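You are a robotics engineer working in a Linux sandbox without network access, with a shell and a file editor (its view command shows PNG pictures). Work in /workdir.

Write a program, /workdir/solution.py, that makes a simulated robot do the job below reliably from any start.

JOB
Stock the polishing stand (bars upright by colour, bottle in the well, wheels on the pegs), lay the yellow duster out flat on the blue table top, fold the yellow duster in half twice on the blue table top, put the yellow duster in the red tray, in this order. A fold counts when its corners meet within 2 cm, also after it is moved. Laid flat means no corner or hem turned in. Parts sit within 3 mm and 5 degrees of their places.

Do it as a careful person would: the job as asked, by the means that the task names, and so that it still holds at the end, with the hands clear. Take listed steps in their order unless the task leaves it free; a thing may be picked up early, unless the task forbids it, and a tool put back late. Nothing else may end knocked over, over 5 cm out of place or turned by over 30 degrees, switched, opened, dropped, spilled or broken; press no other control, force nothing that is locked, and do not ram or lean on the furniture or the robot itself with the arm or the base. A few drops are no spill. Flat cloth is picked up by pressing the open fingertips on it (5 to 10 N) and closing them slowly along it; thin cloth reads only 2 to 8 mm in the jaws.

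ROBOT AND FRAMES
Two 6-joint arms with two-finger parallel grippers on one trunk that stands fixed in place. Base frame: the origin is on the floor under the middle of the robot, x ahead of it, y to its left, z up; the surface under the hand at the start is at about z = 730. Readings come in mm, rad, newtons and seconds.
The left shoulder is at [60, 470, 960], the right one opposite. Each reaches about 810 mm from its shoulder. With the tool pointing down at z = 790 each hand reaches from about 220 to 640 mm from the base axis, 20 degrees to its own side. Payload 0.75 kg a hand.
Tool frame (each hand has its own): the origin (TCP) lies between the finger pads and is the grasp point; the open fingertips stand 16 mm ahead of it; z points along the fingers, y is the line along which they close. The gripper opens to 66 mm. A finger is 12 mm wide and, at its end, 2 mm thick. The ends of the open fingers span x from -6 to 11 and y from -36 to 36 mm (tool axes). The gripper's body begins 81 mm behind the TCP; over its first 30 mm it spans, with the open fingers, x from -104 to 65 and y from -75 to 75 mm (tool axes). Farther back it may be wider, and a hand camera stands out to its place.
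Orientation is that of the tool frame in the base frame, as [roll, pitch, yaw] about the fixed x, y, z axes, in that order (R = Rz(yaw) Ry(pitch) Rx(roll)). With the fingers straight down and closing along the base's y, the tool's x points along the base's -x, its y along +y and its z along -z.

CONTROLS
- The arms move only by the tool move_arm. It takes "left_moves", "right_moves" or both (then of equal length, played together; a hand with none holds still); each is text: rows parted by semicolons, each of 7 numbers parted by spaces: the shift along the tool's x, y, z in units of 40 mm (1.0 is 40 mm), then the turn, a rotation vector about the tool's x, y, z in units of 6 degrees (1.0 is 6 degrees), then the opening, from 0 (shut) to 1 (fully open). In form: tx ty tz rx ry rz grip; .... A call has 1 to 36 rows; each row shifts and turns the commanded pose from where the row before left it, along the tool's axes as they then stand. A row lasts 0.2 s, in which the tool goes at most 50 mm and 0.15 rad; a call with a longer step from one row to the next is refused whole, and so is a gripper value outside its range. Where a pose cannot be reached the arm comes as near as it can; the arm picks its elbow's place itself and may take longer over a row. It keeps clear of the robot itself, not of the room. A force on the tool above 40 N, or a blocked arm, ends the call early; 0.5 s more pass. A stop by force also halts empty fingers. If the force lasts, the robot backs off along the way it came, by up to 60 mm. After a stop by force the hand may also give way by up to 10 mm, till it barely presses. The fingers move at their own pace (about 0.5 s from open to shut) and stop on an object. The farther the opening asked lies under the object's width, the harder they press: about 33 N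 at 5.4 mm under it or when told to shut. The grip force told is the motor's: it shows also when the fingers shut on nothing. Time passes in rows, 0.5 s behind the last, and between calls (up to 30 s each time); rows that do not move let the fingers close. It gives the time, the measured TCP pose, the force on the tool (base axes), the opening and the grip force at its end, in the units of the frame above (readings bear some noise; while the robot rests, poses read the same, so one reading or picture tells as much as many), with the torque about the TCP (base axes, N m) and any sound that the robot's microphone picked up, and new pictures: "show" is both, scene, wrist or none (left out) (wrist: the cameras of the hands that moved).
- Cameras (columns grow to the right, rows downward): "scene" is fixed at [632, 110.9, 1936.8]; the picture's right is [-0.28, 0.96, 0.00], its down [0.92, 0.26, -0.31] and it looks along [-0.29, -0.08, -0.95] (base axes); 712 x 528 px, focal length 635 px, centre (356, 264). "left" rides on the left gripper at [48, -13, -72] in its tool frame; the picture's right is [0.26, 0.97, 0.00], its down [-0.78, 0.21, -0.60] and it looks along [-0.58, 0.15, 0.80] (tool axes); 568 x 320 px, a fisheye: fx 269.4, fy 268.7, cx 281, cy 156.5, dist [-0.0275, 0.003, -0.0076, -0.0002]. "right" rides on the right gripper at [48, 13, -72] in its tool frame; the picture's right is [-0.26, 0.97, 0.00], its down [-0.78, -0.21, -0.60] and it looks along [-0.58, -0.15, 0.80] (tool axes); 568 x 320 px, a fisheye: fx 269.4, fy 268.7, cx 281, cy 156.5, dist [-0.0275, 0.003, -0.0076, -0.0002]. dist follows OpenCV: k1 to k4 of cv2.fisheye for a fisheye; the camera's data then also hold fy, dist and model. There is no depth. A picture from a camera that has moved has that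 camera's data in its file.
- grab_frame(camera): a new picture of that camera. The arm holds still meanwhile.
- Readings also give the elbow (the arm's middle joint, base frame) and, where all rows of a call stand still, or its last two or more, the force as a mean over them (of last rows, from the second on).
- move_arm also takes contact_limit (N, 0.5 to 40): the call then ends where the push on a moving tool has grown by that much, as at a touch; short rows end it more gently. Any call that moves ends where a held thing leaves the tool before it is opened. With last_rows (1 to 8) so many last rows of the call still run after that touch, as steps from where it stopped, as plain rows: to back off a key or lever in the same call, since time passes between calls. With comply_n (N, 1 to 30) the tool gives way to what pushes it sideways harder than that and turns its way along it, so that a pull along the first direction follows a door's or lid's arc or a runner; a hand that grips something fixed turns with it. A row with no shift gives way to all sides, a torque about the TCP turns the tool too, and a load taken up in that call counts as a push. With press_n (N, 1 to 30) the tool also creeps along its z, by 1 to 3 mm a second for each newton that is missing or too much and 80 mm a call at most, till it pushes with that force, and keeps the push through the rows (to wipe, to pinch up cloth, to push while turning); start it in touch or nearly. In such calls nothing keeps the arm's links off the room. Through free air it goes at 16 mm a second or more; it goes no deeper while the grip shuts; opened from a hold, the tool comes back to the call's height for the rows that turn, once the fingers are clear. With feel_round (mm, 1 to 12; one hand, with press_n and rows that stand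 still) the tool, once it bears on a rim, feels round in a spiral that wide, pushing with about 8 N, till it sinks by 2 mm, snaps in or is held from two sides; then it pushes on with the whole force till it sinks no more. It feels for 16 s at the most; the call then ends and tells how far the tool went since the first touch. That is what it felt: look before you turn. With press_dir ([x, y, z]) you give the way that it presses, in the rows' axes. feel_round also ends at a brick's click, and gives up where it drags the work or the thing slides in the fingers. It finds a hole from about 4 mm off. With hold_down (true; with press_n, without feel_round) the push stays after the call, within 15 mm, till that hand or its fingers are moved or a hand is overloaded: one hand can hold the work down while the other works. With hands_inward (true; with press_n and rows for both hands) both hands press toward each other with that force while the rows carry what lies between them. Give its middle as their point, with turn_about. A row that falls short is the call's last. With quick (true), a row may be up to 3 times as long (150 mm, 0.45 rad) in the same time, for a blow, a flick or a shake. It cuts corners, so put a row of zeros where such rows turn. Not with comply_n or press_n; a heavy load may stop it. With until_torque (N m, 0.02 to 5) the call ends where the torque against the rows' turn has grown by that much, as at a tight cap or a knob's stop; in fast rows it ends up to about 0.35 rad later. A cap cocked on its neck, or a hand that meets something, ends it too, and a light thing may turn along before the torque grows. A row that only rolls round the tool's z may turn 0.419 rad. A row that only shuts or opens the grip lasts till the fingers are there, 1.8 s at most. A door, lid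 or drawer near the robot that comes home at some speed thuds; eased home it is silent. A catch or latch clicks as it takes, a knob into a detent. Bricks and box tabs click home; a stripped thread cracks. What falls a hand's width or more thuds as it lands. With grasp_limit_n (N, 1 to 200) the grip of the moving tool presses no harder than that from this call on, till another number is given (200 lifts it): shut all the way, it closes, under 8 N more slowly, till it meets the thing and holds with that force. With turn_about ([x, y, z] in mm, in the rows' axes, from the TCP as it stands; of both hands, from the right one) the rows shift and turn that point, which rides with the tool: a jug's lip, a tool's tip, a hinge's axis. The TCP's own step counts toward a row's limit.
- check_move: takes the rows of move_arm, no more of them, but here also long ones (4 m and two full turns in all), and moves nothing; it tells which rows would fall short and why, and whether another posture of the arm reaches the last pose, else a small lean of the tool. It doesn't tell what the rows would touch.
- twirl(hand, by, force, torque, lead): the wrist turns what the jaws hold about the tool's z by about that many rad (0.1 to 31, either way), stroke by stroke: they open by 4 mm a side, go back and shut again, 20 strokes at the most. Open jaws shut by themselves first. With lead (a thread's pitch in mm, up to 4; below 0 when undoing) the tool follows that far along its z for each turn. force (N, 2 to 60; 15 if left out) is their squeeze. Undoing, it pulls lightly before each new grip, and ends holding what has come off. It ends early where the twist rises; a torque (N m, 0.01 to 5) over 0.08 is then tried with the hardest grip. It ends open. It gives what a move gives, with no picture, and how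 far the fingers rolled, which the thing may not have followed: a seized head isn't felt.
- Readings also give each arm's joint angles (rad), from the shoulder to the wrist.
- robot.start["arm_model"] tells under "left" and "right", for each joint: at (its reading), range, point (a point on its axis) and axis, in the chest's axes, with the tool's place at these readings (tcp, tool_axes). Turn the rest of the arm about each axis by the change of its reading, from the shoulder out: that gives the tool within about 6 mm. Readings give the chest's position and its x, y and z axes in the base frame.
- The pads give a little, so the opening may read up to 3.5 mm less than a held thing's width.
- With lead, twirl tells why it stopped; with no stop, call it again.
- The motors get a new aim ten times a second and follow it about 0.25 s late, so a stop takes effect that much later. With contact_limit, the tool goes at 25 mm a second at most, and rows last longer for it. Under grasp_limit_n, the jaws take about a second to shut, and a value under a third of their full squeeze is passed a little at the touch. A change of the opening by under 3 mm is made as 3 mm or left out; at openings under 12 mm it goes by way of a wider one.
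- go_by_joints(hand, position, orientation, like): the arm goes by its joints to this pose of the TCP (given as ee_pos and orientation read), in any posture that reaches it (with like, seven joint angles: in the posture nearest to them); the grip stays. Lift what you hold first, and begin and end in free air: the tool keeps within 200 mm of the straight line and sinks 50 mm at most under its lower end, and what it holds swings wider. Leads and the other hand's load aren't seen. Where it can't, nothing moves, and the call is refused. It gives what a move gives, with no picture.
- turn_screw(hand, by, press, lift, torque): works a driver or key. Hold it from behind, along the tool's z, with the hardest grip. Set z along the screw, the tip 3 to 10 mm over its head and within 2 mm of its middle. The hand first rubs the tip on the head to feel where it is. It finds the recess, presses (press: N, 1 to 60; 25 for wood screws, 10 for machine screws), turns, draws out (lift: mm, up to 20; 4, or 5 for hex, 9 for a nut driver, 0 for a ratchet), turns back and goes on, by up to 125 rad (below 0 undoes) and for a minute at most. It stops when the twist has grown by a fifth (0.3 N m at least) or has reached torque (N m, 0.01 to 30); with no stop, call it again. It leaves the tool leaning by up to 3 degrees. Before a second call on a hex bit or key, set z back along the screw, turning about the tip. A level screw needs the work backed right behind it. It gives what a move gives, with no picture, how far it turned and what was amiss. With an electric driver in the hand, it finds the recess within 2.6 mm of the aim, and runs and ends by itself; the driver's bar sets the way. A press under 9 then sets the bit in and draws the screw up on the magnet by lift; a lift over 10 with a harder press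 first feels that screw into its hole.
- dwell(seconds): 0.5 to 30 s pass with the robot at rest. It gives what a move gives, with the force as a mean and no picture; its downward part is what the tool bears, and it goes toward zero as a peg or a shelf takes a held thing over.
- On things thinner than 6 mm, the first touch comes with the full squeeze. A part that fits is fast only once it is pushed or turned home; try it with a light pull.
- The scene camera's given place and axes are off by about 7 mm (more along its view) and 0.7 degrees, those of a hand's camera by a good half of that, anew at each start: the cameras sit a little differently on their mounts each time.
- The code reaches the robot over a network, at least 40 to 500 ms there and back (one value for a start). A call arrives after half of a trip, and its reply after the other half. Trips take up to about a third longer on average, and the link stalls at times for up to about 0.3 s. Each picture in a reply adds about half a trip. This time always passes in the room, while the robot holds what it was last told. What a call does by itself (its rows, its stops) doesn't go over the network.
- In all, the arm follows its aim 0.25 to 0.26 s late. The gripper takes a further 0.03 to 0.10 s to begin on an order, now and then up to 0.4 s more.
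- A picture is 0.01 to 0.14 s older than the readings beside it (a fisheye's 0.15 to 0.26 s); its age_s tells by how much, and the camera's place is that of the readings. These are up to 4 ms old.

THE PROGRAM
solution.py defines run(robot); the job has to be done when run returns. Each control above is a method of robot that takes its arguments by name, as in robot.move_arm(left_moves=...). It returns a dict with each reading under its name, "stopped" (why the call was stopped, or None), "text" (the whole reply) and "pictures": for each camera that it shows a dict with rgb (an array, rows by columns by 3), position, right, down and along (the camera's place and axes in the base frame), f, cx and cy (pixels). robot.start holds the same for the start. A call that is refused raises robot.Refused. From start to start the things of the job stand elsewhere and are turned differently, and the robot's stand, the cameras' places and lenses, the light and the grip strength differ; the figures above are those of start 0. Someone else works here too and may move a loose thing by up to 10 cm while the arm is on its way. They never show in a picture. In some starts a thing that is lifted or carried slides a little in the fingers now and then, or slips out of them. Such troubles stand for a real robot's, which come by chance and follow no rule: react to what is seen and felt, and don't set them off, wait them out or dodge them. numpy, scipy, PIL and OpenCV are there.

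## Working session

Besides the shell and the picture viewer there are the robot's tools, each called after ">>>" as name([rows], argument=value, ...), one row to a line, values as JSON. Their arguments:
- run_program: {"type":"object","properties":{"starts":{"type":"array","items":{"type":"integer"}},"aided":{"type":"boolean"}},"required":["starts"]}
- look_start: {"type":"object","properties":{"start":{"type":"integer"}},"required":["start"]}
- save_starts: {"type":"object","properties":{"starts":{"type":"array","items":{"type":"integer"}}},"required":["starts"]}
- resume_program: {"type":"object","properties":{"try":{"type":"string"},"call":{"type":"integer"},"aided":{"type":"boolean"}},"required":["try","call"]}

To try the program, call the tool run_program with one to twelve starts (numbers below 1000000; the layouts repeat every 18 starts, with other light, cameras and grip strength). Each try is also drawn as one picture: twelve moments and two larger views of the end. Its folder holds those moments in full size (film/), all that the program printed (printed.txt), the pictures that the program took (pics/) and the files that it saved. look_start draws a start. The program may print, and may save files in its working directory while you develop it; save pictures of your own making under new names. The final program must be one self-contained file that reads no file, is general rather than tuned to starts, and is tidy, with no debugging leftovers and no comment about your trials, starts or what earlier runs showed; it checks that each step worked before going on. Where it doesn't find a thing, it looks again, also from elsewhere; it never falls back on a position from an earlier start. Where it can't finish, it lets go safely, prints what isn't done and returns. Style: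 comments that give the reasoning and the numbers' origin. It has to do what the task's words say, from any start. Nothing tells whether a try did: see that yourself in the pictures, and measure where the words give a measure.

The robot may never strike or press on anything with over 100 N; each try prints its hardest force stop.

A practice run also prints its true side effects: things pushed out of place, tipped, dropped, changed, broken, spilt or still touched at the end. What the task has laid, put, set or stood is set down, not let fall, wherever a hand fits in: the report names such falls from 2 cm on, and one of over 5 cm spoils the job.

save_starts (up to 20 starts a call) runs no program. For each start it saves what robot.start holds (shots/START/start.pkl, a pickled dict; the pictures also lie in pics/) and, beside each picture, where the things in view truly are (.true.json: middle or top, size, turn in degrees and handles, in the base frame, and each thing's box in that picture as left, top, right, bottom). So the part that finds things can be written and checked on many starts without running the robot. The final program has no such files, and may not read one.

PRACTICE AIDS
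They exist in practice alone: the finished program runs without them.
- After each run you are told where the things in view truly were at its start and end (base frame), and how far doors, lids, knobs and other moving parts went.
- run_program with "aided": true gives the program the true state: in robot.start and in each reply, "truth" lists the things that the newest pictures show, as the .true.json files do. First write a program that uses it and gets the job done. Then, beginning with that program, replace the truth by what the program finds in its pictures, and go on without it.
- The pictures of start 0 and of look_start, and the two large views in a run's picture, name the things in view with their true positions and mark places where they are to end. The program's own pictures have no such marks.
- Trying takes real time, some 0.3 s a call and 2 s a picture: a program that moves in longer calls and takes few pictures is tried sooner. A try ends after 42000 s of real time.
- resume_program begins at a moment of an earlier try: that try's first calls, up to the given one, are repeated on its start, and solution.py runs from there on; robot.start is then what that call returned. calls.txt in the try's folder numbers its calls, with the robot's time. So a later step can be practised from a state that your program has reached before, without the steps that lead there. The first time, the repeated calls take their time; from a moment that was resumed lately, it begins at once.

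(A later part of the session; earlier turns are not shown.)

```bash
cd /workdir/dev && cat t111.py; cat t114.py; cat sq.py; cat dry.py; cat t95.py
```

```text
"""flat state against the outcome"""
import re,glob,ast,numpy as np,pickle,sys
def C(d,l):
    v=pickle.load(open(d+'/v%03d.pkl'%int(l[1:].split()[0]),'rb')); return np.array([t for t in v['truth'] if t['name']=='yellow duster'][0]['own_corners'])-(0,0,730)
rows=[]; f=lambda a:','.join('%3d'%round(x) for x in a); G=lambda b:round(np.linalg.norm(b[:,None]-b,axis=2).max())
for d in sorted(glob.glob('/workdir/runs/%s_*'%(sys.argv[1] if len(sys.argv)>1 else '16[3-9]'))):
    try: L=open(d+'/out.txt').read().split('\n')
    except: continue
    I=[i for i,l in enumerate(L) if l.endswith('] FLAT')]
    for n,(i,j) in enumerate(zip(I,I[1:]+[len(L)])):
        a=C(d,L[i]); loc=a[:,:2]-a[:,:2].mean(0); o=[np.argmax(loc@s) for s in ((-1,-1),(1,-1),(1,1),(-1,1))]
        S=[[x for x in L[i:j] if re.search(p,x)] for p in ('= (fold_first|_ordered)','= fold_second','= into_tray')]
        if not S[0]: continue
        b=C(d,S[0][-1])[o]; t='%s #%d type%d z %s diag %d %d| F1 %s  %s'%(d.split('/')[-1][:3]+'_'+d.split('start')[1],n,o[3]%2,f(a[o,2]),np.linalg.norm(a[o[0],:2]-a[o[2],:2]),np.linalg.norm(a[o[1],:2]-a[o[3],:2]),f(b[1]-b[0]),f(b[3]-b[2]))
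        for s in S[1:]:
            if s: b=C(d,s[-1])[o]; t+=' | %d/%d'%(G(b),G(b[:,:2]))
        if S[1]: t+='  '+'  '.join(f(x) for x in b[1:]-b[0])
        rows.append((o[3]%2,n>0,t))
for r in sorted(rows): print(r[2])
"""corner heights from the wrist views"""
from dry import *
import glob,re,pickle,ast,sys
tiles=[]
for d in sorted(glob.glob('/workdir/runs/167_*')):
    for l in open(d+'/out.txt'):
        m=re.search(r'CORNER (\S+) (\[.*?\]) (\[.*?\]) (\[.*?\])',l)
        if not m: continue
        ns,c,out=(np.array(ast.literal_eval(m.group(k))) for k in (2,3,4))
        if not len(ns): continue
        T=[];E=[]
        for n in ns:
            v=load(d+'/v%03d.pkl'%n); o=cloth_in(v,0).outline; o=o[norm(o-c)<50]; T.append(((o-c)@out).max(initial=-99)); E.append(v.pose.p)
            g=np.array([[[c[0]+i,c[1]+j,730] for j in np.arange(-50,50,.6)] for i in np.arange(-50,50,.6)])-np.r_[25*out,0]
            im=v.colours(v.project(g.reshape(-1,3))).reshape(167,167,3); tiles.append(np.ascontiguousarray((im*235/np.percentile(im,99)).clip(0,255).astype(np.uint8)))
        a=np.array([t for t in v.truth if t['name']=='yellow duster'][0]['own_corners'])-(*c,730); a=a[norm(a[:,:2])<120]
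        cv2.putText(tiles[-3],d[-3:]+m.group(1)[:6],(2,12),0,.45,(255,255,255),1)
        H=lambda i,j:(T[i]-T[j])/((E[j]-E[i])[:2]@out+T[i]-T[j])*(E[i][2]-730)
        print(d[-3:],m.group(1),np.round(T,1),'h %.1f %.1f | %.1f'%(H(0,1),H(1,2),H(0,2)),'eye',round(E[0][2]-730),'true',[(round(p[:2]@out),round(p[2])) for p in a])
tiles+=[tiles[0]*0]*(-len(tiles)%9)
cv2.imwrite('/workdir/v/b.png',np.vstack([np.hstack(tiles[i:i+9]) for i in range(0,len(tiles),9)])[...,::-1])
"""sq.py cols res run_startN[:from:to] ... : spreading states with the pinches that followed"""
from sv import *
ims=[];labels=[]; res=float(sys.argv[2]); num=lambda s:[float(x) for x in re.findall(r'-?\d+\.?\d*',s)]
for a in sys.argv[3:]:
    a=a.split(':'); d='/workdir/runs/'+a[0]; blocks=re.split(r'(?=\[\d+ \S+ \S+\] SPREAD\?)',open(d+'/out.txt').read())[1:]
    for b in blocks[int(a[1]) if len(a)>1 else 1:int(a[2]) if len(a)>2 else 99]:
        b=b.split('] FLAT')[0]; n=int(b[1:].split()[0]); v=load(d+'/v%03d.pkl'%n); im=topview(v,res,marks=False).astype(float); im=np.ascontiguousarray((im*235/np.percentile(im,99)).clip(0,255).astype(np.uint8)); ty=v.d['given']['table'][1]
        U=lambda q:(int((q[1]-ty+210)/res),int((q[0]-190)/res))
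        for t in v.truth:
            if t['name']=='yellow duster':
                for k,c in enumerate(t['own_corners']): u=U(v.lift(v.project(np.array(c)),2)); cv2.circle(im,u,2,(255,0,255),-1); cv2.putText(im,'%d:%d'%(k,c[2]-730),(u[0]+3,u[1]-3),0,.3,(200,0,200),1)
        for l in b.split('\n'):
            if '] pressed' in l: cv2.circle(im,U(num(l.split('pressed')[1])),4,(255,0,0) if 'left' in l else (0,130,0),1)
        m=re.search(r'DOING (\S+)',b); ims.append(im); labels.append(a[0].split('start')[1]+' %d '%n+(m.group(1)[-1] if m else '')+'!'*('LOST' in b))
show(ims,int(sys.argv[1]),1,labels)
"""dry run helpers: restore a checkpoint with a fake robot that follows paths exactly"""
from off import *
import types
def restore(path):
    w=Folder.__new__(Folder); w.left=Arm.__new__(Arm); w.right=Arm.__new__(Arm); w.arms=(w.left,w.right); w.sightings=[]
    class U(pickle.Unpickler):
        def persistent_load(s,i): return Pose(i[1],i[2]) if i[0]=='Pose' else getattr(w,i[1]) if i[0]=='Arm' else Part(i[1],Pose(i[2],i[3])) if i[0]=='Part' else None
    d=U(open(path,'rb')).load(); w.__dict__.update(d['w'])
    for k,v in d['arms'].items(): getattr(w,k).__dict__.update(v)
    for a in w.arms: a.senses = np.where([1, 0, 0, 1, 0, 1], -np.sign(a.shoulder[1]), 1); a.strayed = False
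    w.truth=d['truth']; w.log=[]
    def play(paths,openings=None,pressing=False,**o):
        for arm,path in paths.items():
            qs=np.array([arm.q]+[arm.solve(p) for p in path]); jump=np.abs(np.diff(qs,axis=0)).max()
            if jump>0.5: print('   JUMP',arm.name,jump.round(2))
            arm.read_q=arm.solve(path[-1])-arm.offset
            if openings and arm in openings: arm.width=arm.opening=max(2.5,np.atleast_1d(openings[arm])[-1])
        w.log.append(paths)
    def still(openings,rows=1,**o):
        for arm,v in openings.items(): arm.width=arm.opening=max(2.5,np.atleast_1d(v)[-1])
    w.play=play; w.hold_still=still; w.press=lambda arm,f,way: play({arm:[arm.pose.raised(-9)]})
    return w
def note(*a):
    if a[0] not in ('pressed','pinched') or (a[0]=='pressed' and VERB): print('  ',*[('%.2f'%x if isinstance(x,float) else x) for x in a])
VERB=False
lib.note=note
import traceback; lib.traceback=traceback
from dry import *
lib.peek=lambda *a:None
for T in ((493,230),(493,80),(442,30),(442,130),(393,30),(393,80)):
    print('T',T); d=np.array([T[0]-493,T[1]-230,0.])
    def world():
        w=restore('/workdir/runs/162_start89/ck360.pkl'); w.given['table']=w.given['table']+d; w.given['stand']=w.given['stand']+d; w.tray=w.tray.moved(d)
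        for p in w.seated: p.__init__(p.colour,p.pose.moved(d))
        def send(rows,o):
            for a in rows: a.width=a.opening=2.5
        w.send=send; play=w.play; w.worst=[]
        def p2(paths,openings=None,**o):
            cols=w.obstacles()
            for a,path in paths.items():
                ws=np.resize(np.atleast_1d((openings or {}).get(a,a.opening)),len(path))
                w.worst.append('%s%d/%.2f'%(a.name[0],min(cols.clearance(p(hand_points(x))) for p,x in zip(path,ws)),min(a.room(p) for p in path)))
            return play(paths,openings,**o)
        w.play=p2
        return w
    def view(n,s,h):
        v=load('/workdir/runs/162_start89/v%d.pkl'%n); v.pose=v.pose.moved(s); return cloth_in(v,h)
    w=world(); b0=restore('/workdir/runs/162_start89/ck360.pkl').bed
    w.fold_first(view(360,np.r_[w.bed-b0-(6,4),0],2)); print('  F1',' '.join(w.worst))
    s=np.array([max(317,T[0]-143)-350,d[1],0])
    w=world(); w.fold_second(view(380,s,5)); print('  F2',' '.join(w.worst))
    w=world(); w.into_tray(view(397,s,7.5)); print('  TR',' '.join(w.worst))
```

```bash
cd /workdir/dev && python3 t111.py '16[3-7]' | cut -c1-190; python3 t113.py '16[4-7]' | cut -c1-330 | head -60
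```

```text
163_109 #0 type0 z   1,  1,  1,  1 diag 405 412| F1   7, -6,  5   -5,  4, -3 | 13/10 | 15/14    6, -6,  3    5, -6, 10    4,  8,  7
163_113 #0 type0 z   2,  4,  8,  1 diag 404 415| F1  11, -6,  2  -15,  9, -2 | 15/14 | 13/12    8, -6,  0    5, -6,  2   -2,  1,  5
163_120 #0 type0 z   1,  2, 23, 16 diag 383 410| F1  11,-10,  2    3, 38,  4 | 40/37    9,-10,  0   37,  3,  0   33,  9, 20
163_121 #0 type0 z   1,  1,  4,  1 diag 408 411| F1   8, -5,  2   -7,  2, -7 | 15/9 | 29/28    7, -4,  2    4, 18, 11    3, 24,  9
164_129 #0 type0 z   3,  3,  1, 34 diag 261 140| F1   0,  0,  0  -124,-111, 33 | 262/262 | 262/262    0,  0,  0   87,247, -2  -37,136, 31
165_146 #0 type0 z  17, 10, 11,  1 diag 399 414| F1  33,-36,  2   -6, 11,-11 | 49/49 | 14/10    4, -9,  1    4, -4,  3    1, -1, 12
165_157 #0 type0 z   1,  2,  6,  2 diag 409 413| F1   8, -4,  1   -5,  4,-11 | 18/9 | 20/18    8,  1,  1   -2,  8,  9   -4, 15,  9
165_158 #0 type0 z  21,  2,  4,  4 diag 403 413| F1  10,-42,  8   -6, 14,  3 | 44/44 | 40/40  -10,-17,  3  -40, -4,  4  -27, -4, 10
166_163 #0 type0 z   5,  1,  1,  2 diag 412 413| F1   8,  1,  1   -4,  8, -2 | 27/25 | 18/9    5, -2,  2   -1, -4, 17   -3, -6, 17
166_172 #0 type0 z   1,  1, 17,  2 diag 403 415| F1   3,  2,  2    5, -1,-22 | 165/165    3,  1,  2   -8, 32, 16   55,156,  1
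166_174 #0 type0 z  23,  5,  2,  1 diag 401 416| F1   6, -1,  8   -3,  2, -8 | 186/186    6, -1,  6  -11,  9, 27   41,181, -2
167_180 #0 type0 z   1, 11, 15,  3 diag 410 415| F1   1, -3,  7    0,  6,-15 | 12/12 | 16/16    2, -5,  2   -7, -8,  1   -2,  7,  5
167_181 #0 type0 z  18, 11, 11,  2 diag 403 411| F1  47,-67,  3    4, 20,-14 | 277/277   47,-67,  4   46,185, 54   59,210,  5
167_184 #0 type0 z   1,  4,  8,  1 diag 381 413| F1  33,-22,  0   -1, 13,-13 | 267/266   34,-22,  0   11,241, 30   10,243, 27
167_186 #0 type0 z   1,  7,  4,  1 diag 413 416| F1   5, -3,  9   -1,  2, -6 | 7/7 | 8/7    2, -6,  3    3, -6,  5    5, -1,  5
167_187 #0 type0 z   1, 14,  1, 15 diag 392 406| F1   5,  3, 10   13, 10, -3 | 26/22 | 19/18    4, -2,  6  -14,  0,  9   -1, -2, 19
163_110 #1 type0 z   6,  6, 10, 11 diag 389 409| F1   4,-20,  9  -64, 34,-14
163_112 #2 type0 z   8, 12,  1,  8 diag 394 403| F1  10, -7,  6    7,  5,  1 | 151/151 | 154/154    9, -7,  6  -39,139,  2   33, 54,  1
163_113 #1 type0 z   4,  6, 19,  4 diag 398 413| F1  16, -2,  4   -4, 23,-12 | 25/17 | 23/19   14, -5,  0   18, -5,  1   14, 12, 13
163_113 #2 type0 z   4, 15, 16,  1 diag 398 403| F1   7,  5, 17   -5,  9, -2 | 132/131 | 134/134    6,  5, 16  -50,124,  5   27, 58, -6
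163_115 #2 type0 z   1,  1,  1,  8 diag 401 408| F1  23,  3,  0    6,  7, -3 | 25/24 | 33/29   18,  3,  0   11, 24, 11   17, 24, 16
163_120 #1 type0 z   1,  7,  3,  1 diag 388 410| F1   8, -9,  6   -9, 21, -4 | 22/16 | 21/17    7, -6,  6   13, 10,  4   12,  5, 17
163_123 #1 type0 z   9,  6,  1,  1 diag 406 401| F1   9, -4,  0   -5,  3,  1 | 13/10 | 16/15    9, -1,  0    7, -1,  6    4, 13,  6
163_123 #2 type0 z  15,  6, 10,  1 diag 385 408| F1  14,-13,  9  -10,  9,-21 | 44/31    8, -8,  5  -12,-18, 13  -22, -1, 37
163_108 #0 type1 z   1,  6,  2,  1 diag 410 411| F1   1,  1,  6   -1, -2, -4 | 20/15 | 23/21    1, -1,  7  -10, -8, 17    0, 11,  8
163_110 #0 type1 z   1, 11,  2, 15 diag 408 388| F1  -5,  6, 11  -16, -8,-14 | 31/26 | 34/29    0, 10,  8   -2,  1,  8  -16, 24, 18
163_112 #0 type1 z   1,  2,  8,  1 diag 405 412| F1  16,  1,  5  -26, -9, -1 | 16/16 | 28/28   15,  5,  0   19,  2,  1   22, 17,  6
163_115 #0 type1 z   2, 20,  1,  4 diag 408 398| F1  -8, -2, 20  -10, -4, -9 | 29/29 | 21/20    2, -3,  7   -6,-18,  6  -10,  2, 12
163_116 #0 type1 z   1,  3,  1,  1 diag 412 407| F1   4,  4,  3   -4, -9,  1 | 18/17 | 31/31    1,  2,  3   -1, 12,  4    0, 31,  4
163_118 #0 type1 z   1,  1,  2,  1 diag 377 407| F1 -28,-11,-10  -27, 17,-17
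163_123 #0 type1 z   2,  8,  1,  1 diag 405 411| F1   8, -1,  8  -11, -7,  0 | 19/17 | 19/19    7, -3,  3    4, -7,  8    4, 12,  6
164_126 #0 type1 z   1, 16,  1,  1 diag 413 410| F1   2, -1, 16   -7, -7, -5 | 19/17 | 16/16    6,  0,  7    0,-15,  6   -6, -5,  7
164_128 #0 type1 z  10,  1,  1,  1 diag 412 406| F1   7,  3,  4  -64, -8,  9 | 27/24 | 19/15    5, -2,  2   15, -3, 11    7,  5, 10
164_132 #0 type1 z  15,  3,  1,  1 diag 405 408| F1  -2, -3, 13  -10,  1, -2 | 12/11 | 11/11    0, -2,  3   -3, -4,  6   -7,  6,  6
164_134 #0 type1 z   1,  2,  1,  1 diag 411 401| F1   8, -6,  2  -29,-14, -5 | 22/22 | 28/28    6, -6,  1   14, -7,  3   -1, 17,  5
164_137 #0 type1 z   6,  1,  1,  5 diag 414 407| F1  12, 11,  0   -4, -7, -7
164_138 #0 type1 z   5,  1,  1,  1 diag 415 401| F1   0, 10,  2   -6, -5, -4 | 13/11 | 21/20    1, -1,  1    3, -4, 13    1, 16,  8
165_144 #0 type1 z   1,  1,  3, 15 diag 409 401| F1   2,  1,  0   -2,  0, -2 | 88/87 | 73/73    1, -1,  1  -17, 70,  7  -16, 18, 15
165_151 #0 type1 z   1, 20,  2,  1 diag 412 400| F1  -9,  4, 18   -1, -5, -7 | 17/16 | 17/17    0, -1, 11   -9,-10,  9   -8,  7, 10
165_154 #0 type1 z   5,  1,  1, 15 diag 416 397| F1   1,  2,  2   -6, -1,  0
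165_161 #0 type1 z   1,  1,  1,  1 diag 406 406| F1 -31,-18, -4   -7, 15,-13 | 203/203  -31,-17, -4  -23, 13,  2    4,183, -4
166_169 #0 type1 z   1,  5,  1, 12 diag 413 409| F1   0,  1,  6   -4,  1, -4 | 194/194    1,  1,  5   -5, -2,  9   25,190,  9
166_170 #0 type1 z   1,  3,  1, 11 diag 412 408| F1  -2,  2,  1  -29,-17,-11 | 30/24 | 27/21   -1,  1,  2   -7,-11, 18  -14,  9, 21
166_176 #0 type1 z   6,  8,  1, 25 diag 409 396| F1 -19,-12, -2  -16,  5,-27 | 34/26 | 33/26  -23,-13, -1  -16,-10,  3  -25, -1, 21
167_188 #0 type1 z  18,  1,  2, 14 diag 406 388| F1   1,  9,  0  -67,-60,-23 | 96/96 | 94/94    1,  0,  1    0, -3,  3  -61, 69,  4
167_190 #0 type1 z   1,  1,  1,  1 diag 412 410| F1   3,  8, -2   11, -6, 12 | 31/30    4,  9, -1   -4,-20,  5    2, -4,  0
167_192 #0 type1 z   6,  1,  1,  9 diag 414 405| F1   6, 15,  3   25,-19,  4
167_193 #0 type1 z   1,  1,  1,  1 diag 416 410| F1  -2, -5,  0   -8,  0, -5 | 11/10 | 12/11    1, -3,  1   -1, -7,  4   -4,  4,  6
163_109 #1 type1 z   4, 12,  3,  4 diag 412 383| F1  -7, 17, 13   -7, -7, -4 | 24/22 | 29/27  -13, 24,  7   -4,  8, 12   -1, 24, 17
163_109 #2 type1 z   7, 10,  3,  1 diag 409 391| F1  15, 22, 10  -11, -8, -7 | 25/23 | 25/24   14, 18, 10    6,  6,  9   -2, 24,  8
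163_110 #2 type1 z   1, 14, 16,  6 diag 403 376| F1  -5, 18,  9   -7, 35, 27
163_112 #1 type1 z  10,  1,  7,  7 diag 405 402| F1   4,  3,  2  -33,-12, -9 | 40/31    4,  3,  0    5,-25, -1  -11,  2, 23
163_112 #3 type1 z   5,  1, 12, 16 diag 410 399| F1   2,  5,  2  -49,-10, -5 | 49/43 | 50/44    0,  0,  1   -2, -9,  1  -41, 12, 24
163_115 #1 type1 z   1, 10,  7,  1 diag 410 401| F1   0,  8, 11  -10, -1,-16 | 17/15 | 25/22    0, 18,  7   -5,  8,  5  -12, 19, 12
163_118 #1 type1 z   5, 15,  7, 25 diag 413 386| F1  -4,  2, 15  -15, -7,-30 | 49/43 | 58/53    4, 14,  5   -7, 11,  3  -29, 44, 24
163_120 #2 type1 z   1,  6,  1, 13 diag 405 387| F1   6, 10,  8   -8,-14, -9 | 27/25 | 34/31    8,  8,  8    3, -3, 13   -9, 26, 20
126 L:c1 B15 a1 D1 | S:c1 B16 a1 D1 | FLAT
127 I:B22/22 c23/17 D3/45 a1 | O..
128 W:D1/26 a1 B4 c4 | I:D2/39 a1 B4 c4 | L:D1/19 a1 B5 c1 | F.. | L:c10 D1 a1 B1 | I:c10 D1 a1 B1 | S:c10 D1 a1 B1 | FLAT
129 FLAT
132 L:c15 D3 a1 B2 | I:c15 D3 a1 B1 | FLAT
133 
134 L:a1 D2 c1 B1/16 | FLAT
135 W:c7 B7 a1 D2/14
137 W:a1/83 B1 c1 D1/22 | I:a1/85 B1 c1 D1/22 | L.. | W:a6 B1 c1 D7/17 | S:a6 B1 c1 D5 | FLAT
138 L:c6 D1 a1 B3/16 | I:c6 D1 a1 B1 | S:c5 D1 a1 B1 | FLAT
140 
142 
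144 F:a1 D1 c3 B15 | FLAT
145 
146 L:c3 D1/23 a8 B1/31 | I:c1 D1/25 a8 B1/28 | L:c1 D1/31 a12 B7 | I:c1 D1/31 a12 B7 | O.. | L:D23/22 c10 B11 a1 | I:D17 c10 B11 a1 | S:D17 c10 B11 a1 | FLAT
147 
148 
151 W:c1 B20 a2 D1/16 | I:c1 B20 a2 D1 | S:c1 B20 a2 D1 | FLAT
152 W:c11 D1 a1 B17
154 F:a5 D1/20 c1 B11 | I:a5 D1/20 c1 B11 | S:a5 D1/15 c1 B15 | FLAT
156 W:c1/28 D1 a6 B1/16
157 L:D1 a2 B6 c2 | FLAT
158 I:B14 a2 D5/14 c1 | L:B25/21 a1 D4 c8 | I:B21 a1 D4 c8 | S:B21 a2 D4 c4 | FLAT
161 L:a1 B1 c1 D1 | FLAT
162 W:a1 D1/34 c9/17 B4/29 | I:a1 D1/41 c10 B4/15 | L:a2 D1/38 c10 B0/14 | I:a2 D1/41 c10 B0 | L..
163 W:a3 B16 c1 D1/44 | I:a3/16 B16 c1 D1/39 | L:B3 c1 D1/22 a3 | I:B3 c1 D1 a3 | S:B5 c1 D1 a2 | FLAT
164 L:a5 B1 c2 D1/29 | I:a5 B1 c2 D1/22 | L:B1/50 c1 D1 a2 | I:B1/54 c1 D1 a2 | O..
165 W:a1 B1/15 c5 D1/82 | I:a1 B1 c5 D1/81 | F.. | W:D4/45 a1 B1 c8
166 L:a1 D1 c1 B1
168 
169 W:a2 D4 c1 B12 | S:a1 D5 c1 B12 | FLAT
170 W:c1 B3 a1 D11 | FLAT
172 L:B2 a1 D15 c5 | I:B1 a1 D15 c5 | S:B1 a1 D17 c2 | FLAT
174 W:B21/16 a5 D2 c1/16 | S:B23 a5 D2 c1 | FLAT
176 L:D1/72 a1 B1 c24/25 | I:D1/78 a1 B1 c21/16 | L:D1/76 a1 B1 c23/16 | I:D1/77 a1 B1 c22/14 | O.. | W:a6 D8 c1 B25/15 | FLAT
179 
180 L:D1 c11 B15 a4 | I:D1 c11 B15 a4 | S:D1 c11 B15 a3 | FLAT
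181 L:c1 B2/52 a1 D1 | I:c1 B4/50 a1 D1 | L:c1 B1/36 a1 D5 | I:c1 B1/42 a1 D5 | O.. | L:B18 c11 D11 a2 | FLAT
183 
184 L:a1 D20/16 c3 B1 | I:a1 D20/16 c3 B1 | L:a1 D20/22 c4 B1 | I:a1 D20/21 c4 B1 | O.. | W:D1/34 a11 B20 c1 | I:D1/37 a12 B16 c1 | F.. | L:D1/31 a5 B4 c1 | S:D1/29 a4 B8 c1 | FLAT
186 W:B1 a7 D8 c3 | I:B1 a7 D8 c1 | S:B1 a7 D4 c1 | FLAT
187 L:D1 a15 B1/22 c20 | I:D1 a16 B1/24 c17 | S:D1 a14 B1/18 c15 | FLAT
188 W:B1/20 a3 D8 c1/79 | I:B1/21 a3 D8 c1/81 | L.. | L:c24/18 D1/22 a2 B13 | I:c24/18 D1/22 a2 B13 | S:c18 D1/19 a2 B14 | FLAT
190 L:a1 B1 c1 D1 | S:a1 B1 c1 D1 | FLAT
192 L:a6 D1 c1 B9 | FLAT
193 L:a1 B1 c1 D1/14 | S:a1 B1 c1 D1 | FLAT
194 
197 L:D1/50 a1 B1/45 c2 | I:D1/50 a1 B1/47 c1 | L:D1/46 a1 B1/46 c3 | I:D1/48 a1 B1/49 c3 | O..
```

View /workdir/v/b.png

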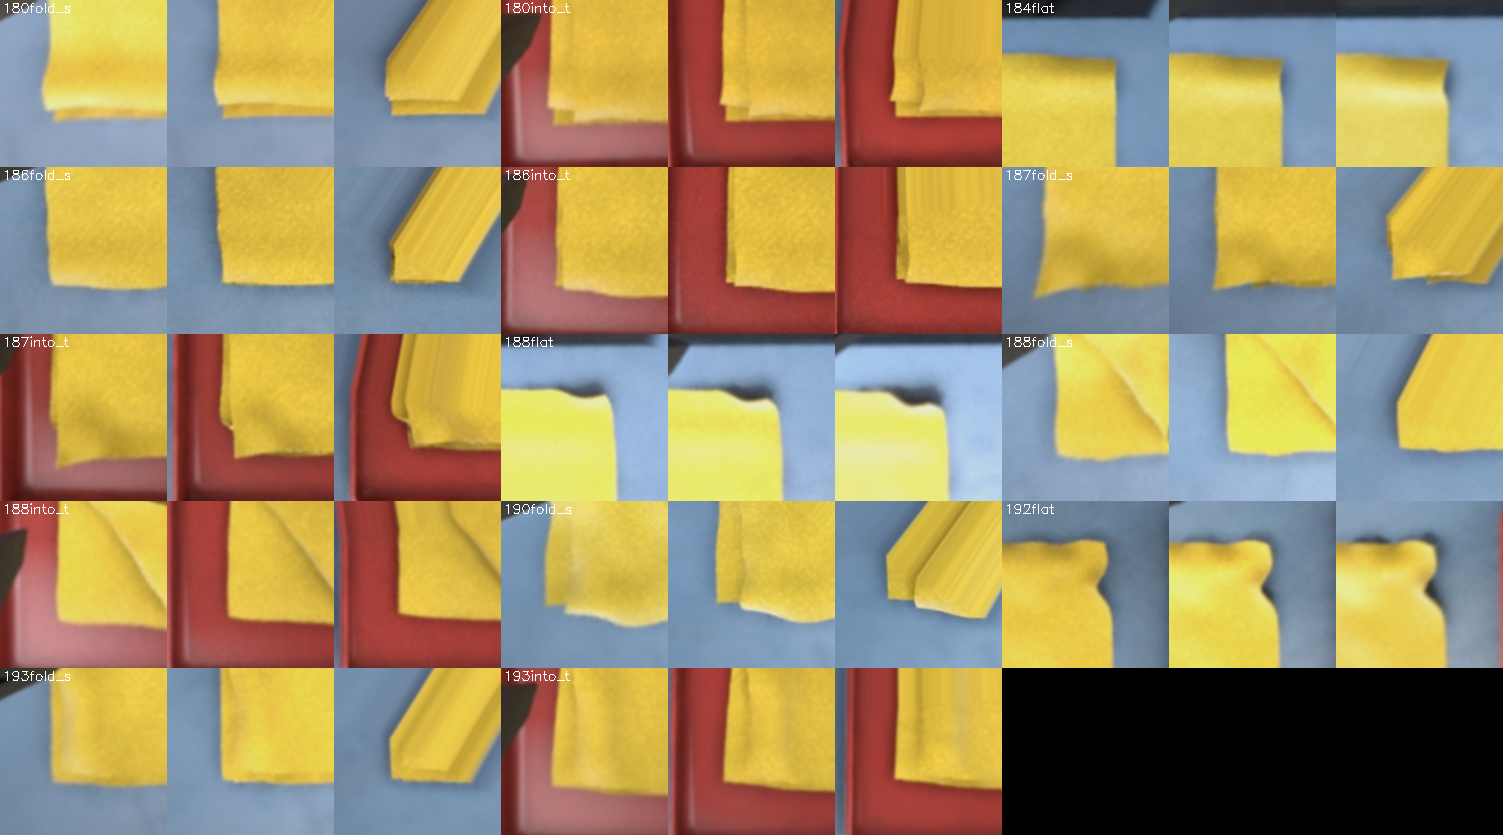

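```bash
cd /workdir/dev && python3 sq.py 8 2.6 167_start183:1:25 167_start194:1:17 164_start140:1:9
```

```text
(no output)
```

View /workdir/v/a.png

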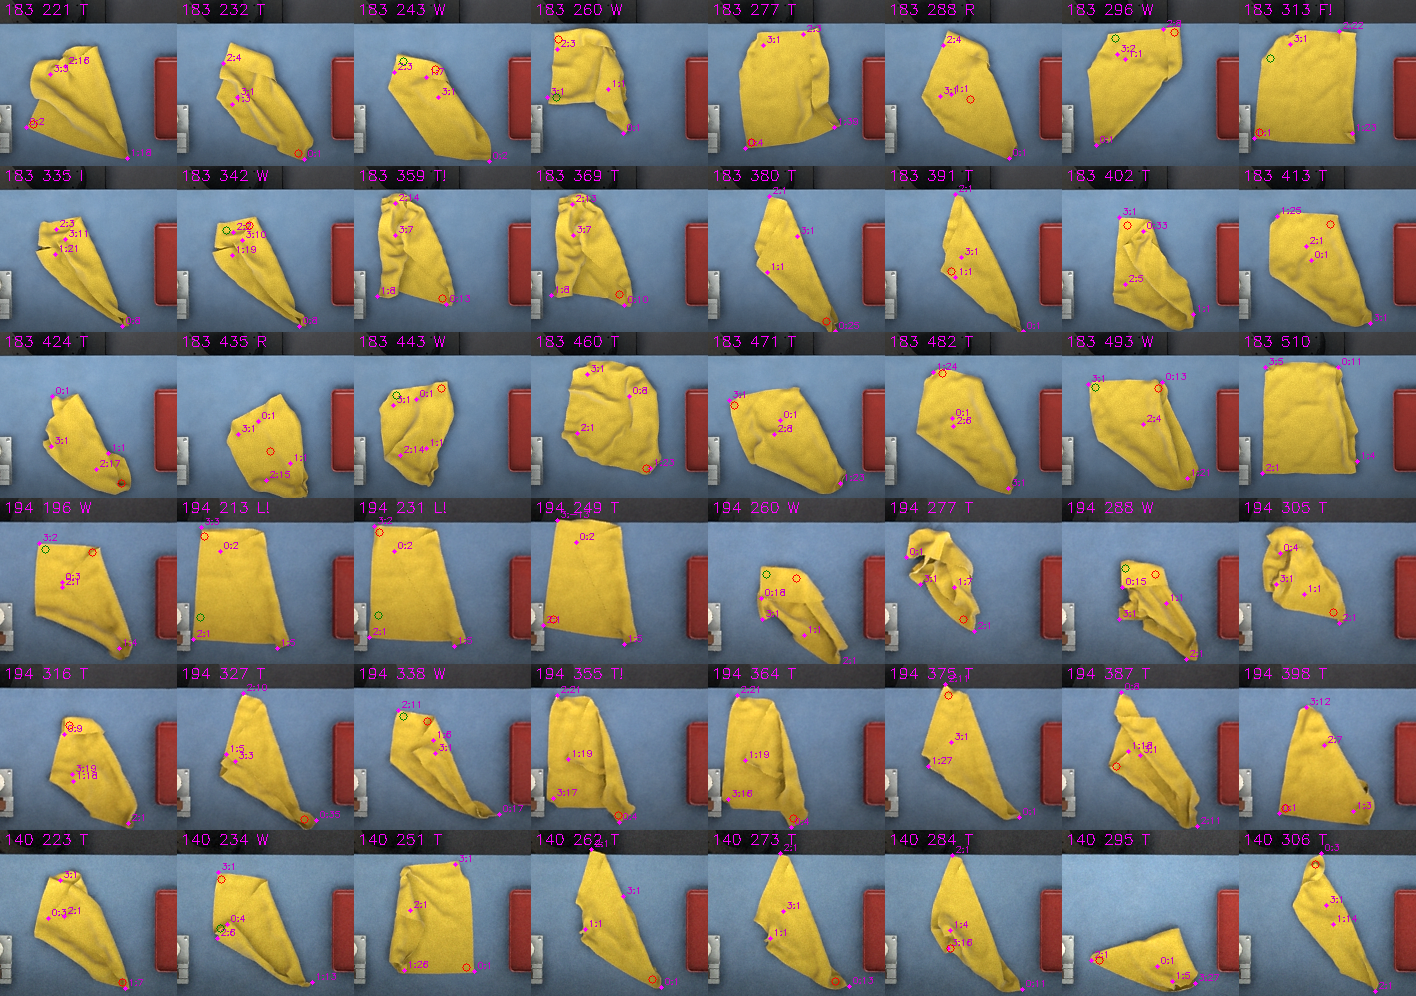

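```bash
cd /workdir/dev && cat off.py lib.py sv.py | head -90; cat > t120.py <<'EOF'
"""index of spreading states: (run dir, view no, done before, next letter, lost)"""
from off import *
import glob,re,pickle
def states(pat='16[3-9]'):
    for d in sorted(glob.glob('/workdir/runs/%s_*'%pat)):
        try: t=open(d+'/out.txt').read()
        except: continue
        prev=''; flats=0
        for b in re.split(r'(?=\[\d+ \S+ \S+\] SPREAD\?)',t)[1:]:
            n=int(b[1:].split()[0]); fl='] FLAT' in b; b=b.split('] FLAT')[0]; m=re.search(r'DOING (\S+)',b)
            yield dict(d=d,n=n,done=m.group(1)[:-1] if m else prev,next=m.group(1)[-1] if m else 'flat' if fl else '',lost='LOST' in b,flats=flats,text=b)
            prev=m.group(1) if m else ''; flats+=fl
def tc(v): return np.array([t for t in v.truth if t['name']=='yellow duster'][0]['own_corners'])-(0,0,730)
if __name__=='__main__':
    for s in states():
        if not s['done'].endswith('T') or s['flats']: continue
        v=load(s['d']+'/v%03d.pkl'%s['n']); c=tc(v)[:,:2]; T=v.d['given']['table']; k=np.argmax(c@(1,1)); dg=c[k]-c[k-2]
        if norm(dg)<350: continue
        u=unit(dg); side=sorted(round(cross(u,c[k-j]-c[k])) for j in (1,3))
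        print(s['d'][-3:],s['n'],'T',T[:2].round(),'by',k%2,'len',round(norm(dg)),'course',round(angle_of(dg)/DEG),'tip',(c[k-2]-(0,T[1])).round(),'sides',side,s['next'])
EOF
python3 t120.py
```

```text
from lib import *
import lib,pickle,glob,sys
sys.path.insert(0,'/workdir')
from mont import mont
np.set_printoptions(suppress=True,precision=1,linewidth=220)
def load(f):
    d=pickle.load(open(f,'rb'));L=d['lens']
    pic=dict(rgb=d['rgb'],f=L['focal'][0],fy=L['focal'][1],cx=L['centre'][0],cy=L['centre'][1],dist=L['dist'])
    v=View(pic,Pose(d['p'],d['R']));v.clear=np.unpackbits(d['clear'])[:v.clear.size].reshape(v.clear.shape)>0;v.reference=d['ref'];v.d=d;v.name=d['name'];v.truth=d['truth']
    v.hands={k:Pose(p,R) for k,(p,R,w) in d['hands'].items()}
    return v
def img(v,s=1): return cv2.resize(v.rgb.astype(np.uint8),None,fx=s,fy=s,interpolation=cv2.INTER_CUBIC)
def dots(im,px,s=1,c=(255,0,255),r=1):
    for u in np.atleast_2d(px):
        if abs(u).max()<5000: cv2.circle(im,tuple(((u+.5)*s-.5).round().astype(int).tolist()),r,c,-1)
    return im
def show(ims,cols=2,s=1,labels=None,out='/workdir/v/a.png'): mont(ims,cols,s,out,labels)
"""Stock the polishing stand, spread the duster, fold it twice and put it in the tray.

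Lengths are mm, angles rad, poses in the base frame unless a name says otherwise.
"""
import copy
import itertools
from contextlib import suppress

import cv2
import numpy as np
from scipy.ndimage import gaussian_filter1d, map_coordinates
from scipy.optimize import least_squares
from scipy.spatial.transform import Rotation

TABLE_Z = 730.0
TABLE_HALF = np.array([240.0, 500.0])
PLATFORM_X, PLATFORM_Z = 182.0, 836.0   # front edge and top of the slab that carries the arms
TIP = 16.0                              # the fingertips stand this far ahead of the TCP
FULL_OPEN = 66.0
UP = np.array([0.0, 0.0, 1.0])
DOWN = np.diag([-1.0, 1.0, -1.0])       # fingers down, closing along y, hand camera on the robot's side
DEG = np.pi / 180


class Failed(Exception):
    """A step could not be done."""


def rot_z(angle):
    c, s = np.cos(angle), np.sin(angle)
    return np.array([[c, -s, 0.0], [s, c, 0.0], [0.0, 0.0, 1.0]])


def rot_y(angle):
    c, s = np.cos(angle), np.sin(angle)
    return np.array([[c, 0.0, s], [0.0, 1.0, 0.0], [-s, 0.0, c]])


def rot(vector):
    return cv2.Rodrigues(np.asarray(vector, float))[0]


def rotvec(matrix):
    return Rotation.from_matrix(matrix).as_rotvec()


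def wrap(angle, period=2 * np.pi):
    return (angle + period / 2) % period - period / 2


def unit(vector):
    return vector / (np.linalg.norm(vector, axis=-1, keepdims=True) + 1e-12)


def norm(vector):
    return np.linalg.norm(vector, axis=-1)


def at(xy, height):
    """The point that lies `height` over the table at xy."""
    return np.array([xy[0], xy[1], TABLE_Z + height])


def hand_turn(yaw, lean=0.0):
    """Tool axes with the jaws level: `lean` swings the fingers from straight down toward heading `yaw`."""
    return rot_z(yaw) @ rot_y(-lean) @ DOWN


class Pose:
    """A rigid placement; `a * b` chains two, `a(points)` carries points into the outer frame."""

    def __init__(self, p=(0.0, 0.0, 0.0), R=np.eye(3)):
        self.p, self.R = np.array(p, float), np.array(R, float)
108 220 T [487.  79.] by 1 len 388 course 38 tip [ 296. -117.] sides [7, 81] W
111 314 T [489. 232.] by 1 len 386 course 24 tip [244. -25.] sides [-154, -131] T
111 325 T [489. 232.] by 1 len 393 course 32 tip [265. -85.] sides [-12, -5] W
111 517 T [489. 232.] by 0 len 389 course 33 tip [285. -69.] sides [-57, 20] T
111 528 T [489. 232.] by 0 len 382 course 36 tip [302. -97.] sides [-59, 104] T
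111 539 T [489. 232.] by 1 len 364 course 27 tip [274. -56.] sides [-52, -42] W
111 567 T [489. 232.] by 0 len 397 course 21 tip [242.  -1.] sides [-190, -121] T
111 578 T [489. 232.] by 0 len 396 course 56 tip [ 392. -195.] sides [65, 82] T
111 589 T [489. 232.] by 0 len 406 course 53 tip [ 370. -189.] sides [46, 97] T
111 611 T [489. 232.] by 1 len 388 course 29 tip [263. -63.] sides [-210, -35] F
118 205 T [441.  79.] by 1 len 368 course 50 tip [ 350. -112.] sides [51, 87] W
120 203 T [385.  32.] by 0 len 365 course 55 tip [270. -90.] sides [-80, -24] T
120 214 T [385.  32.] by 0 len 382 course 65 tip [ 343. -125.] sides [-6, 80] T
120 225 T [385.  32.] by 0 len 356 course 70 tip [ 349. -112.] sides [23, 34] W
121 194 T [437. 128.] by 1 len 380 course 64 tip [ 402. -174.] sides [149, 220] L
128 209 T [441. 130.] by 1 len 361 course 34 tip [241. -24.] sides [-199, -155] T
128 220 T [441. 130.] by 0 len 394 course 29 tip [217. -38.] sides [-165, -18] W
133 291 T [395.  79.] by 1 len 388 course 55 tip [ 295. -116.] sides [5, 6] T
135 218 T [437.  32.] by 1 len 356 course 38 tip [313. -69.] sides [-117, -3] T
137 214 T [445. 127.] by 1 len 389 course 55 tip [ 333. -155.] sides [32, 41] W
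140 234 T [491. 177.] by 1 len 372 course 40 tip [ 301. -102.] sides [-113, -70] W
140 262 T [491. 177.] by 0 len 402 course 27 tip [241. -53.] sides [-110, 17] T
140 273 T [491. 177.] by 0 len 388 course 27 tip [251. -22.] sides [-124, -61] T
140 284 T [491. 177.] by 0 len 393 course 28 tip [255. -36.] sides [-122, -93] T
140 306 T [491. 177.] by 0 len 386 course 21 tip [252.   4.] sides [-40, -37] T
140 317 T [491. 177.] by 0 len 401 course 37 tip [ 285. -105.] sides [-81, -9] 
147 233 T [489. 231.] by 1 len 359 course 41 tip [ 348. -124.] sides [26, 56] W
148 268 T [493. 130.] by 0 len 406 course 27 tip [238. -58.] sides [-109, -40] T
148 279 T [493. 130.] by 0 len 410 course 32 tip [262. -79.] sides [-56, -38] T
148 290 T [493. 130.] by 0 len 407 course 30 tip [260. -80.] sides [-51, -43] T
148 301 T [493. 130.] by 0 len 350 course 71 tip [ 405. -142.] sides [12, 38] T
156 253 T [389.  34.] by 0 len 352 course 64 tip [ 311. -109.] sides [-69, -53] T
157 205 T [436. 128.] by 1 len 373 course 60 tip [ 373. -158.] sides [125, 208] L
158 196 T [489. 177.] by 1 len 387 course 14 tip [229.  22.] sides [-203, -113] W
161 379 T [487. 236.] by 0 len 369 course 35 tip [274. -71.] sides [-125, 75] T
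164 199 T [440. 130.] by 1 len 355 course 47 tip [320. -81.] sides [-40, -3] T
164 210 T [440. 130.] by 1 len 375 course 46 tip [293. -89.] sides [-65, -2] W
168 274 T [450. 128.] by 1 len 384 course 51 tip [ 318. -143.] sides [51, 52] T
168 307 T [450. 128.] by 0 len 410 course 33 tip [220. -60.] sides [-119, -113] W
176 206 T [488. 178.] by 1 len 361 course 45 tip [ 360. -126.] sides [53, 190] L
179 283 T [494. 227.] by 1 len 373 course 27 tip [271. -26.] sides [-63, -36] T
179 294 T [494. 227.] by 1 len 379 course 26 tip [267. -22.] sides [-90, -43] R
183 380 T [488. 231.] by 0 len 392 course 26 tip [269. -50.] sides [-91, 20] T
183 391 T [488. 231.] by 0 len 398 course 27 tip [265. -27.] sides [-96, -58] T
183 413 T [488. 231.] by 1 len 360 course 41 tip [ 327. -103.] sides [-8, 6] T
183 471 T [488. 231.] by 1 len 362 course 53 tip [ 369. -153.] sides [1, 37] T
183 482 T [488. 231.] by 1 len 352 course 32 tip [301. -78.] sides [-31, -24] T
183 493 T [488. 231.] by 1 len 357 course 47 tip [ 327. -140.] sides [23, 135] W
193 196 T [434. 129.] by 1 len 389 course 55 tip [ 350. -147.] sides [11, 52] W
194 327 T [490. 178.] by 0 len 374 course 28 tip [270. -39.] sides [-113, -100] T
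194 338 T [490. 178.] by 0 len 371 course 44 tip [313. -96.] sides [-4, 13] W
194 375 T [490. 178.] by 0 len 393 course 30 tip [247. -55.] sides [-146, -58] T
194 387 T [490. 178.] by 0 len 398 course 29 tip [266. -56.] sides [-64, -35] T
194 409 T [490. 178.] by 0 len 395 course 30 tip [259. -66.] sides [-89, -36] T
194 420 T [490. 178.] by 0 len 394 course 38 tip [290. -93.] sides [-77, -35] T
197 253 T [492. 228.] by 0 len 358 course 24 tip [292. -46.] sides [-38, -1] R
197 306 T [492. 228.] by 0 len 399 course 29 tip [256. -62.] sides [-97, -39] T
197 317 T [492. 228.] by 0 len 402 course 38 tip [ 284. -117.] sides [-30, 14] T
197 328 T [492. 228.] by 0 len 408 course 36 tip [ 292. -102.] sides [-44, -37] T
197 339 T [492. 228.] by 1 len 351 course 55 tip [ 373. -168.] sides [39, 208] L
197 429 T [492. 228.] by 0 len 376 course 26 tip [266. -23.] sides [-55, -54] T
197 440 T [492. 228.] by 0 len 391 course 32 tip [280. -72.] sides [-34, -11] T
197 451 T [492. 228.] by 0 len 394 course 31 tip [281. -65.] sides [-54, -10] T
197 498 T [492. 228.] by 0 len 407 course 31 tip [254. -86.] sides [-18, -14] T
197 509 T [492. 228.] by 0 len 370 course 34 tip [ 295. -104.] sides [15, 30] T
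197 520 T [492. 228.] by 0 len 369 course 38 tip [306. -69.] sides [-20, -17] 
```

```bash
cd /workdir && ls -t sim | head -40
```

```text
a.txt
b.txt
r7.py
st
r6.py
r5.py
cl.py
r4.py
r1.py
r3.py
r2.py
q2.py
q1.py
j13.py
j12.py
e5.py
j11.log
err1.txt
err2.txt
j11.py
j10.log
j10.py
j9.log
j9.py
j8.log
e4.py
j8.py
j7.log
j7.py
j5.log
j6.log
j6.py
j5.py
sweep.py
j5a.log
j4.log
e3.py
j4.py
j3.log
j3.py
```

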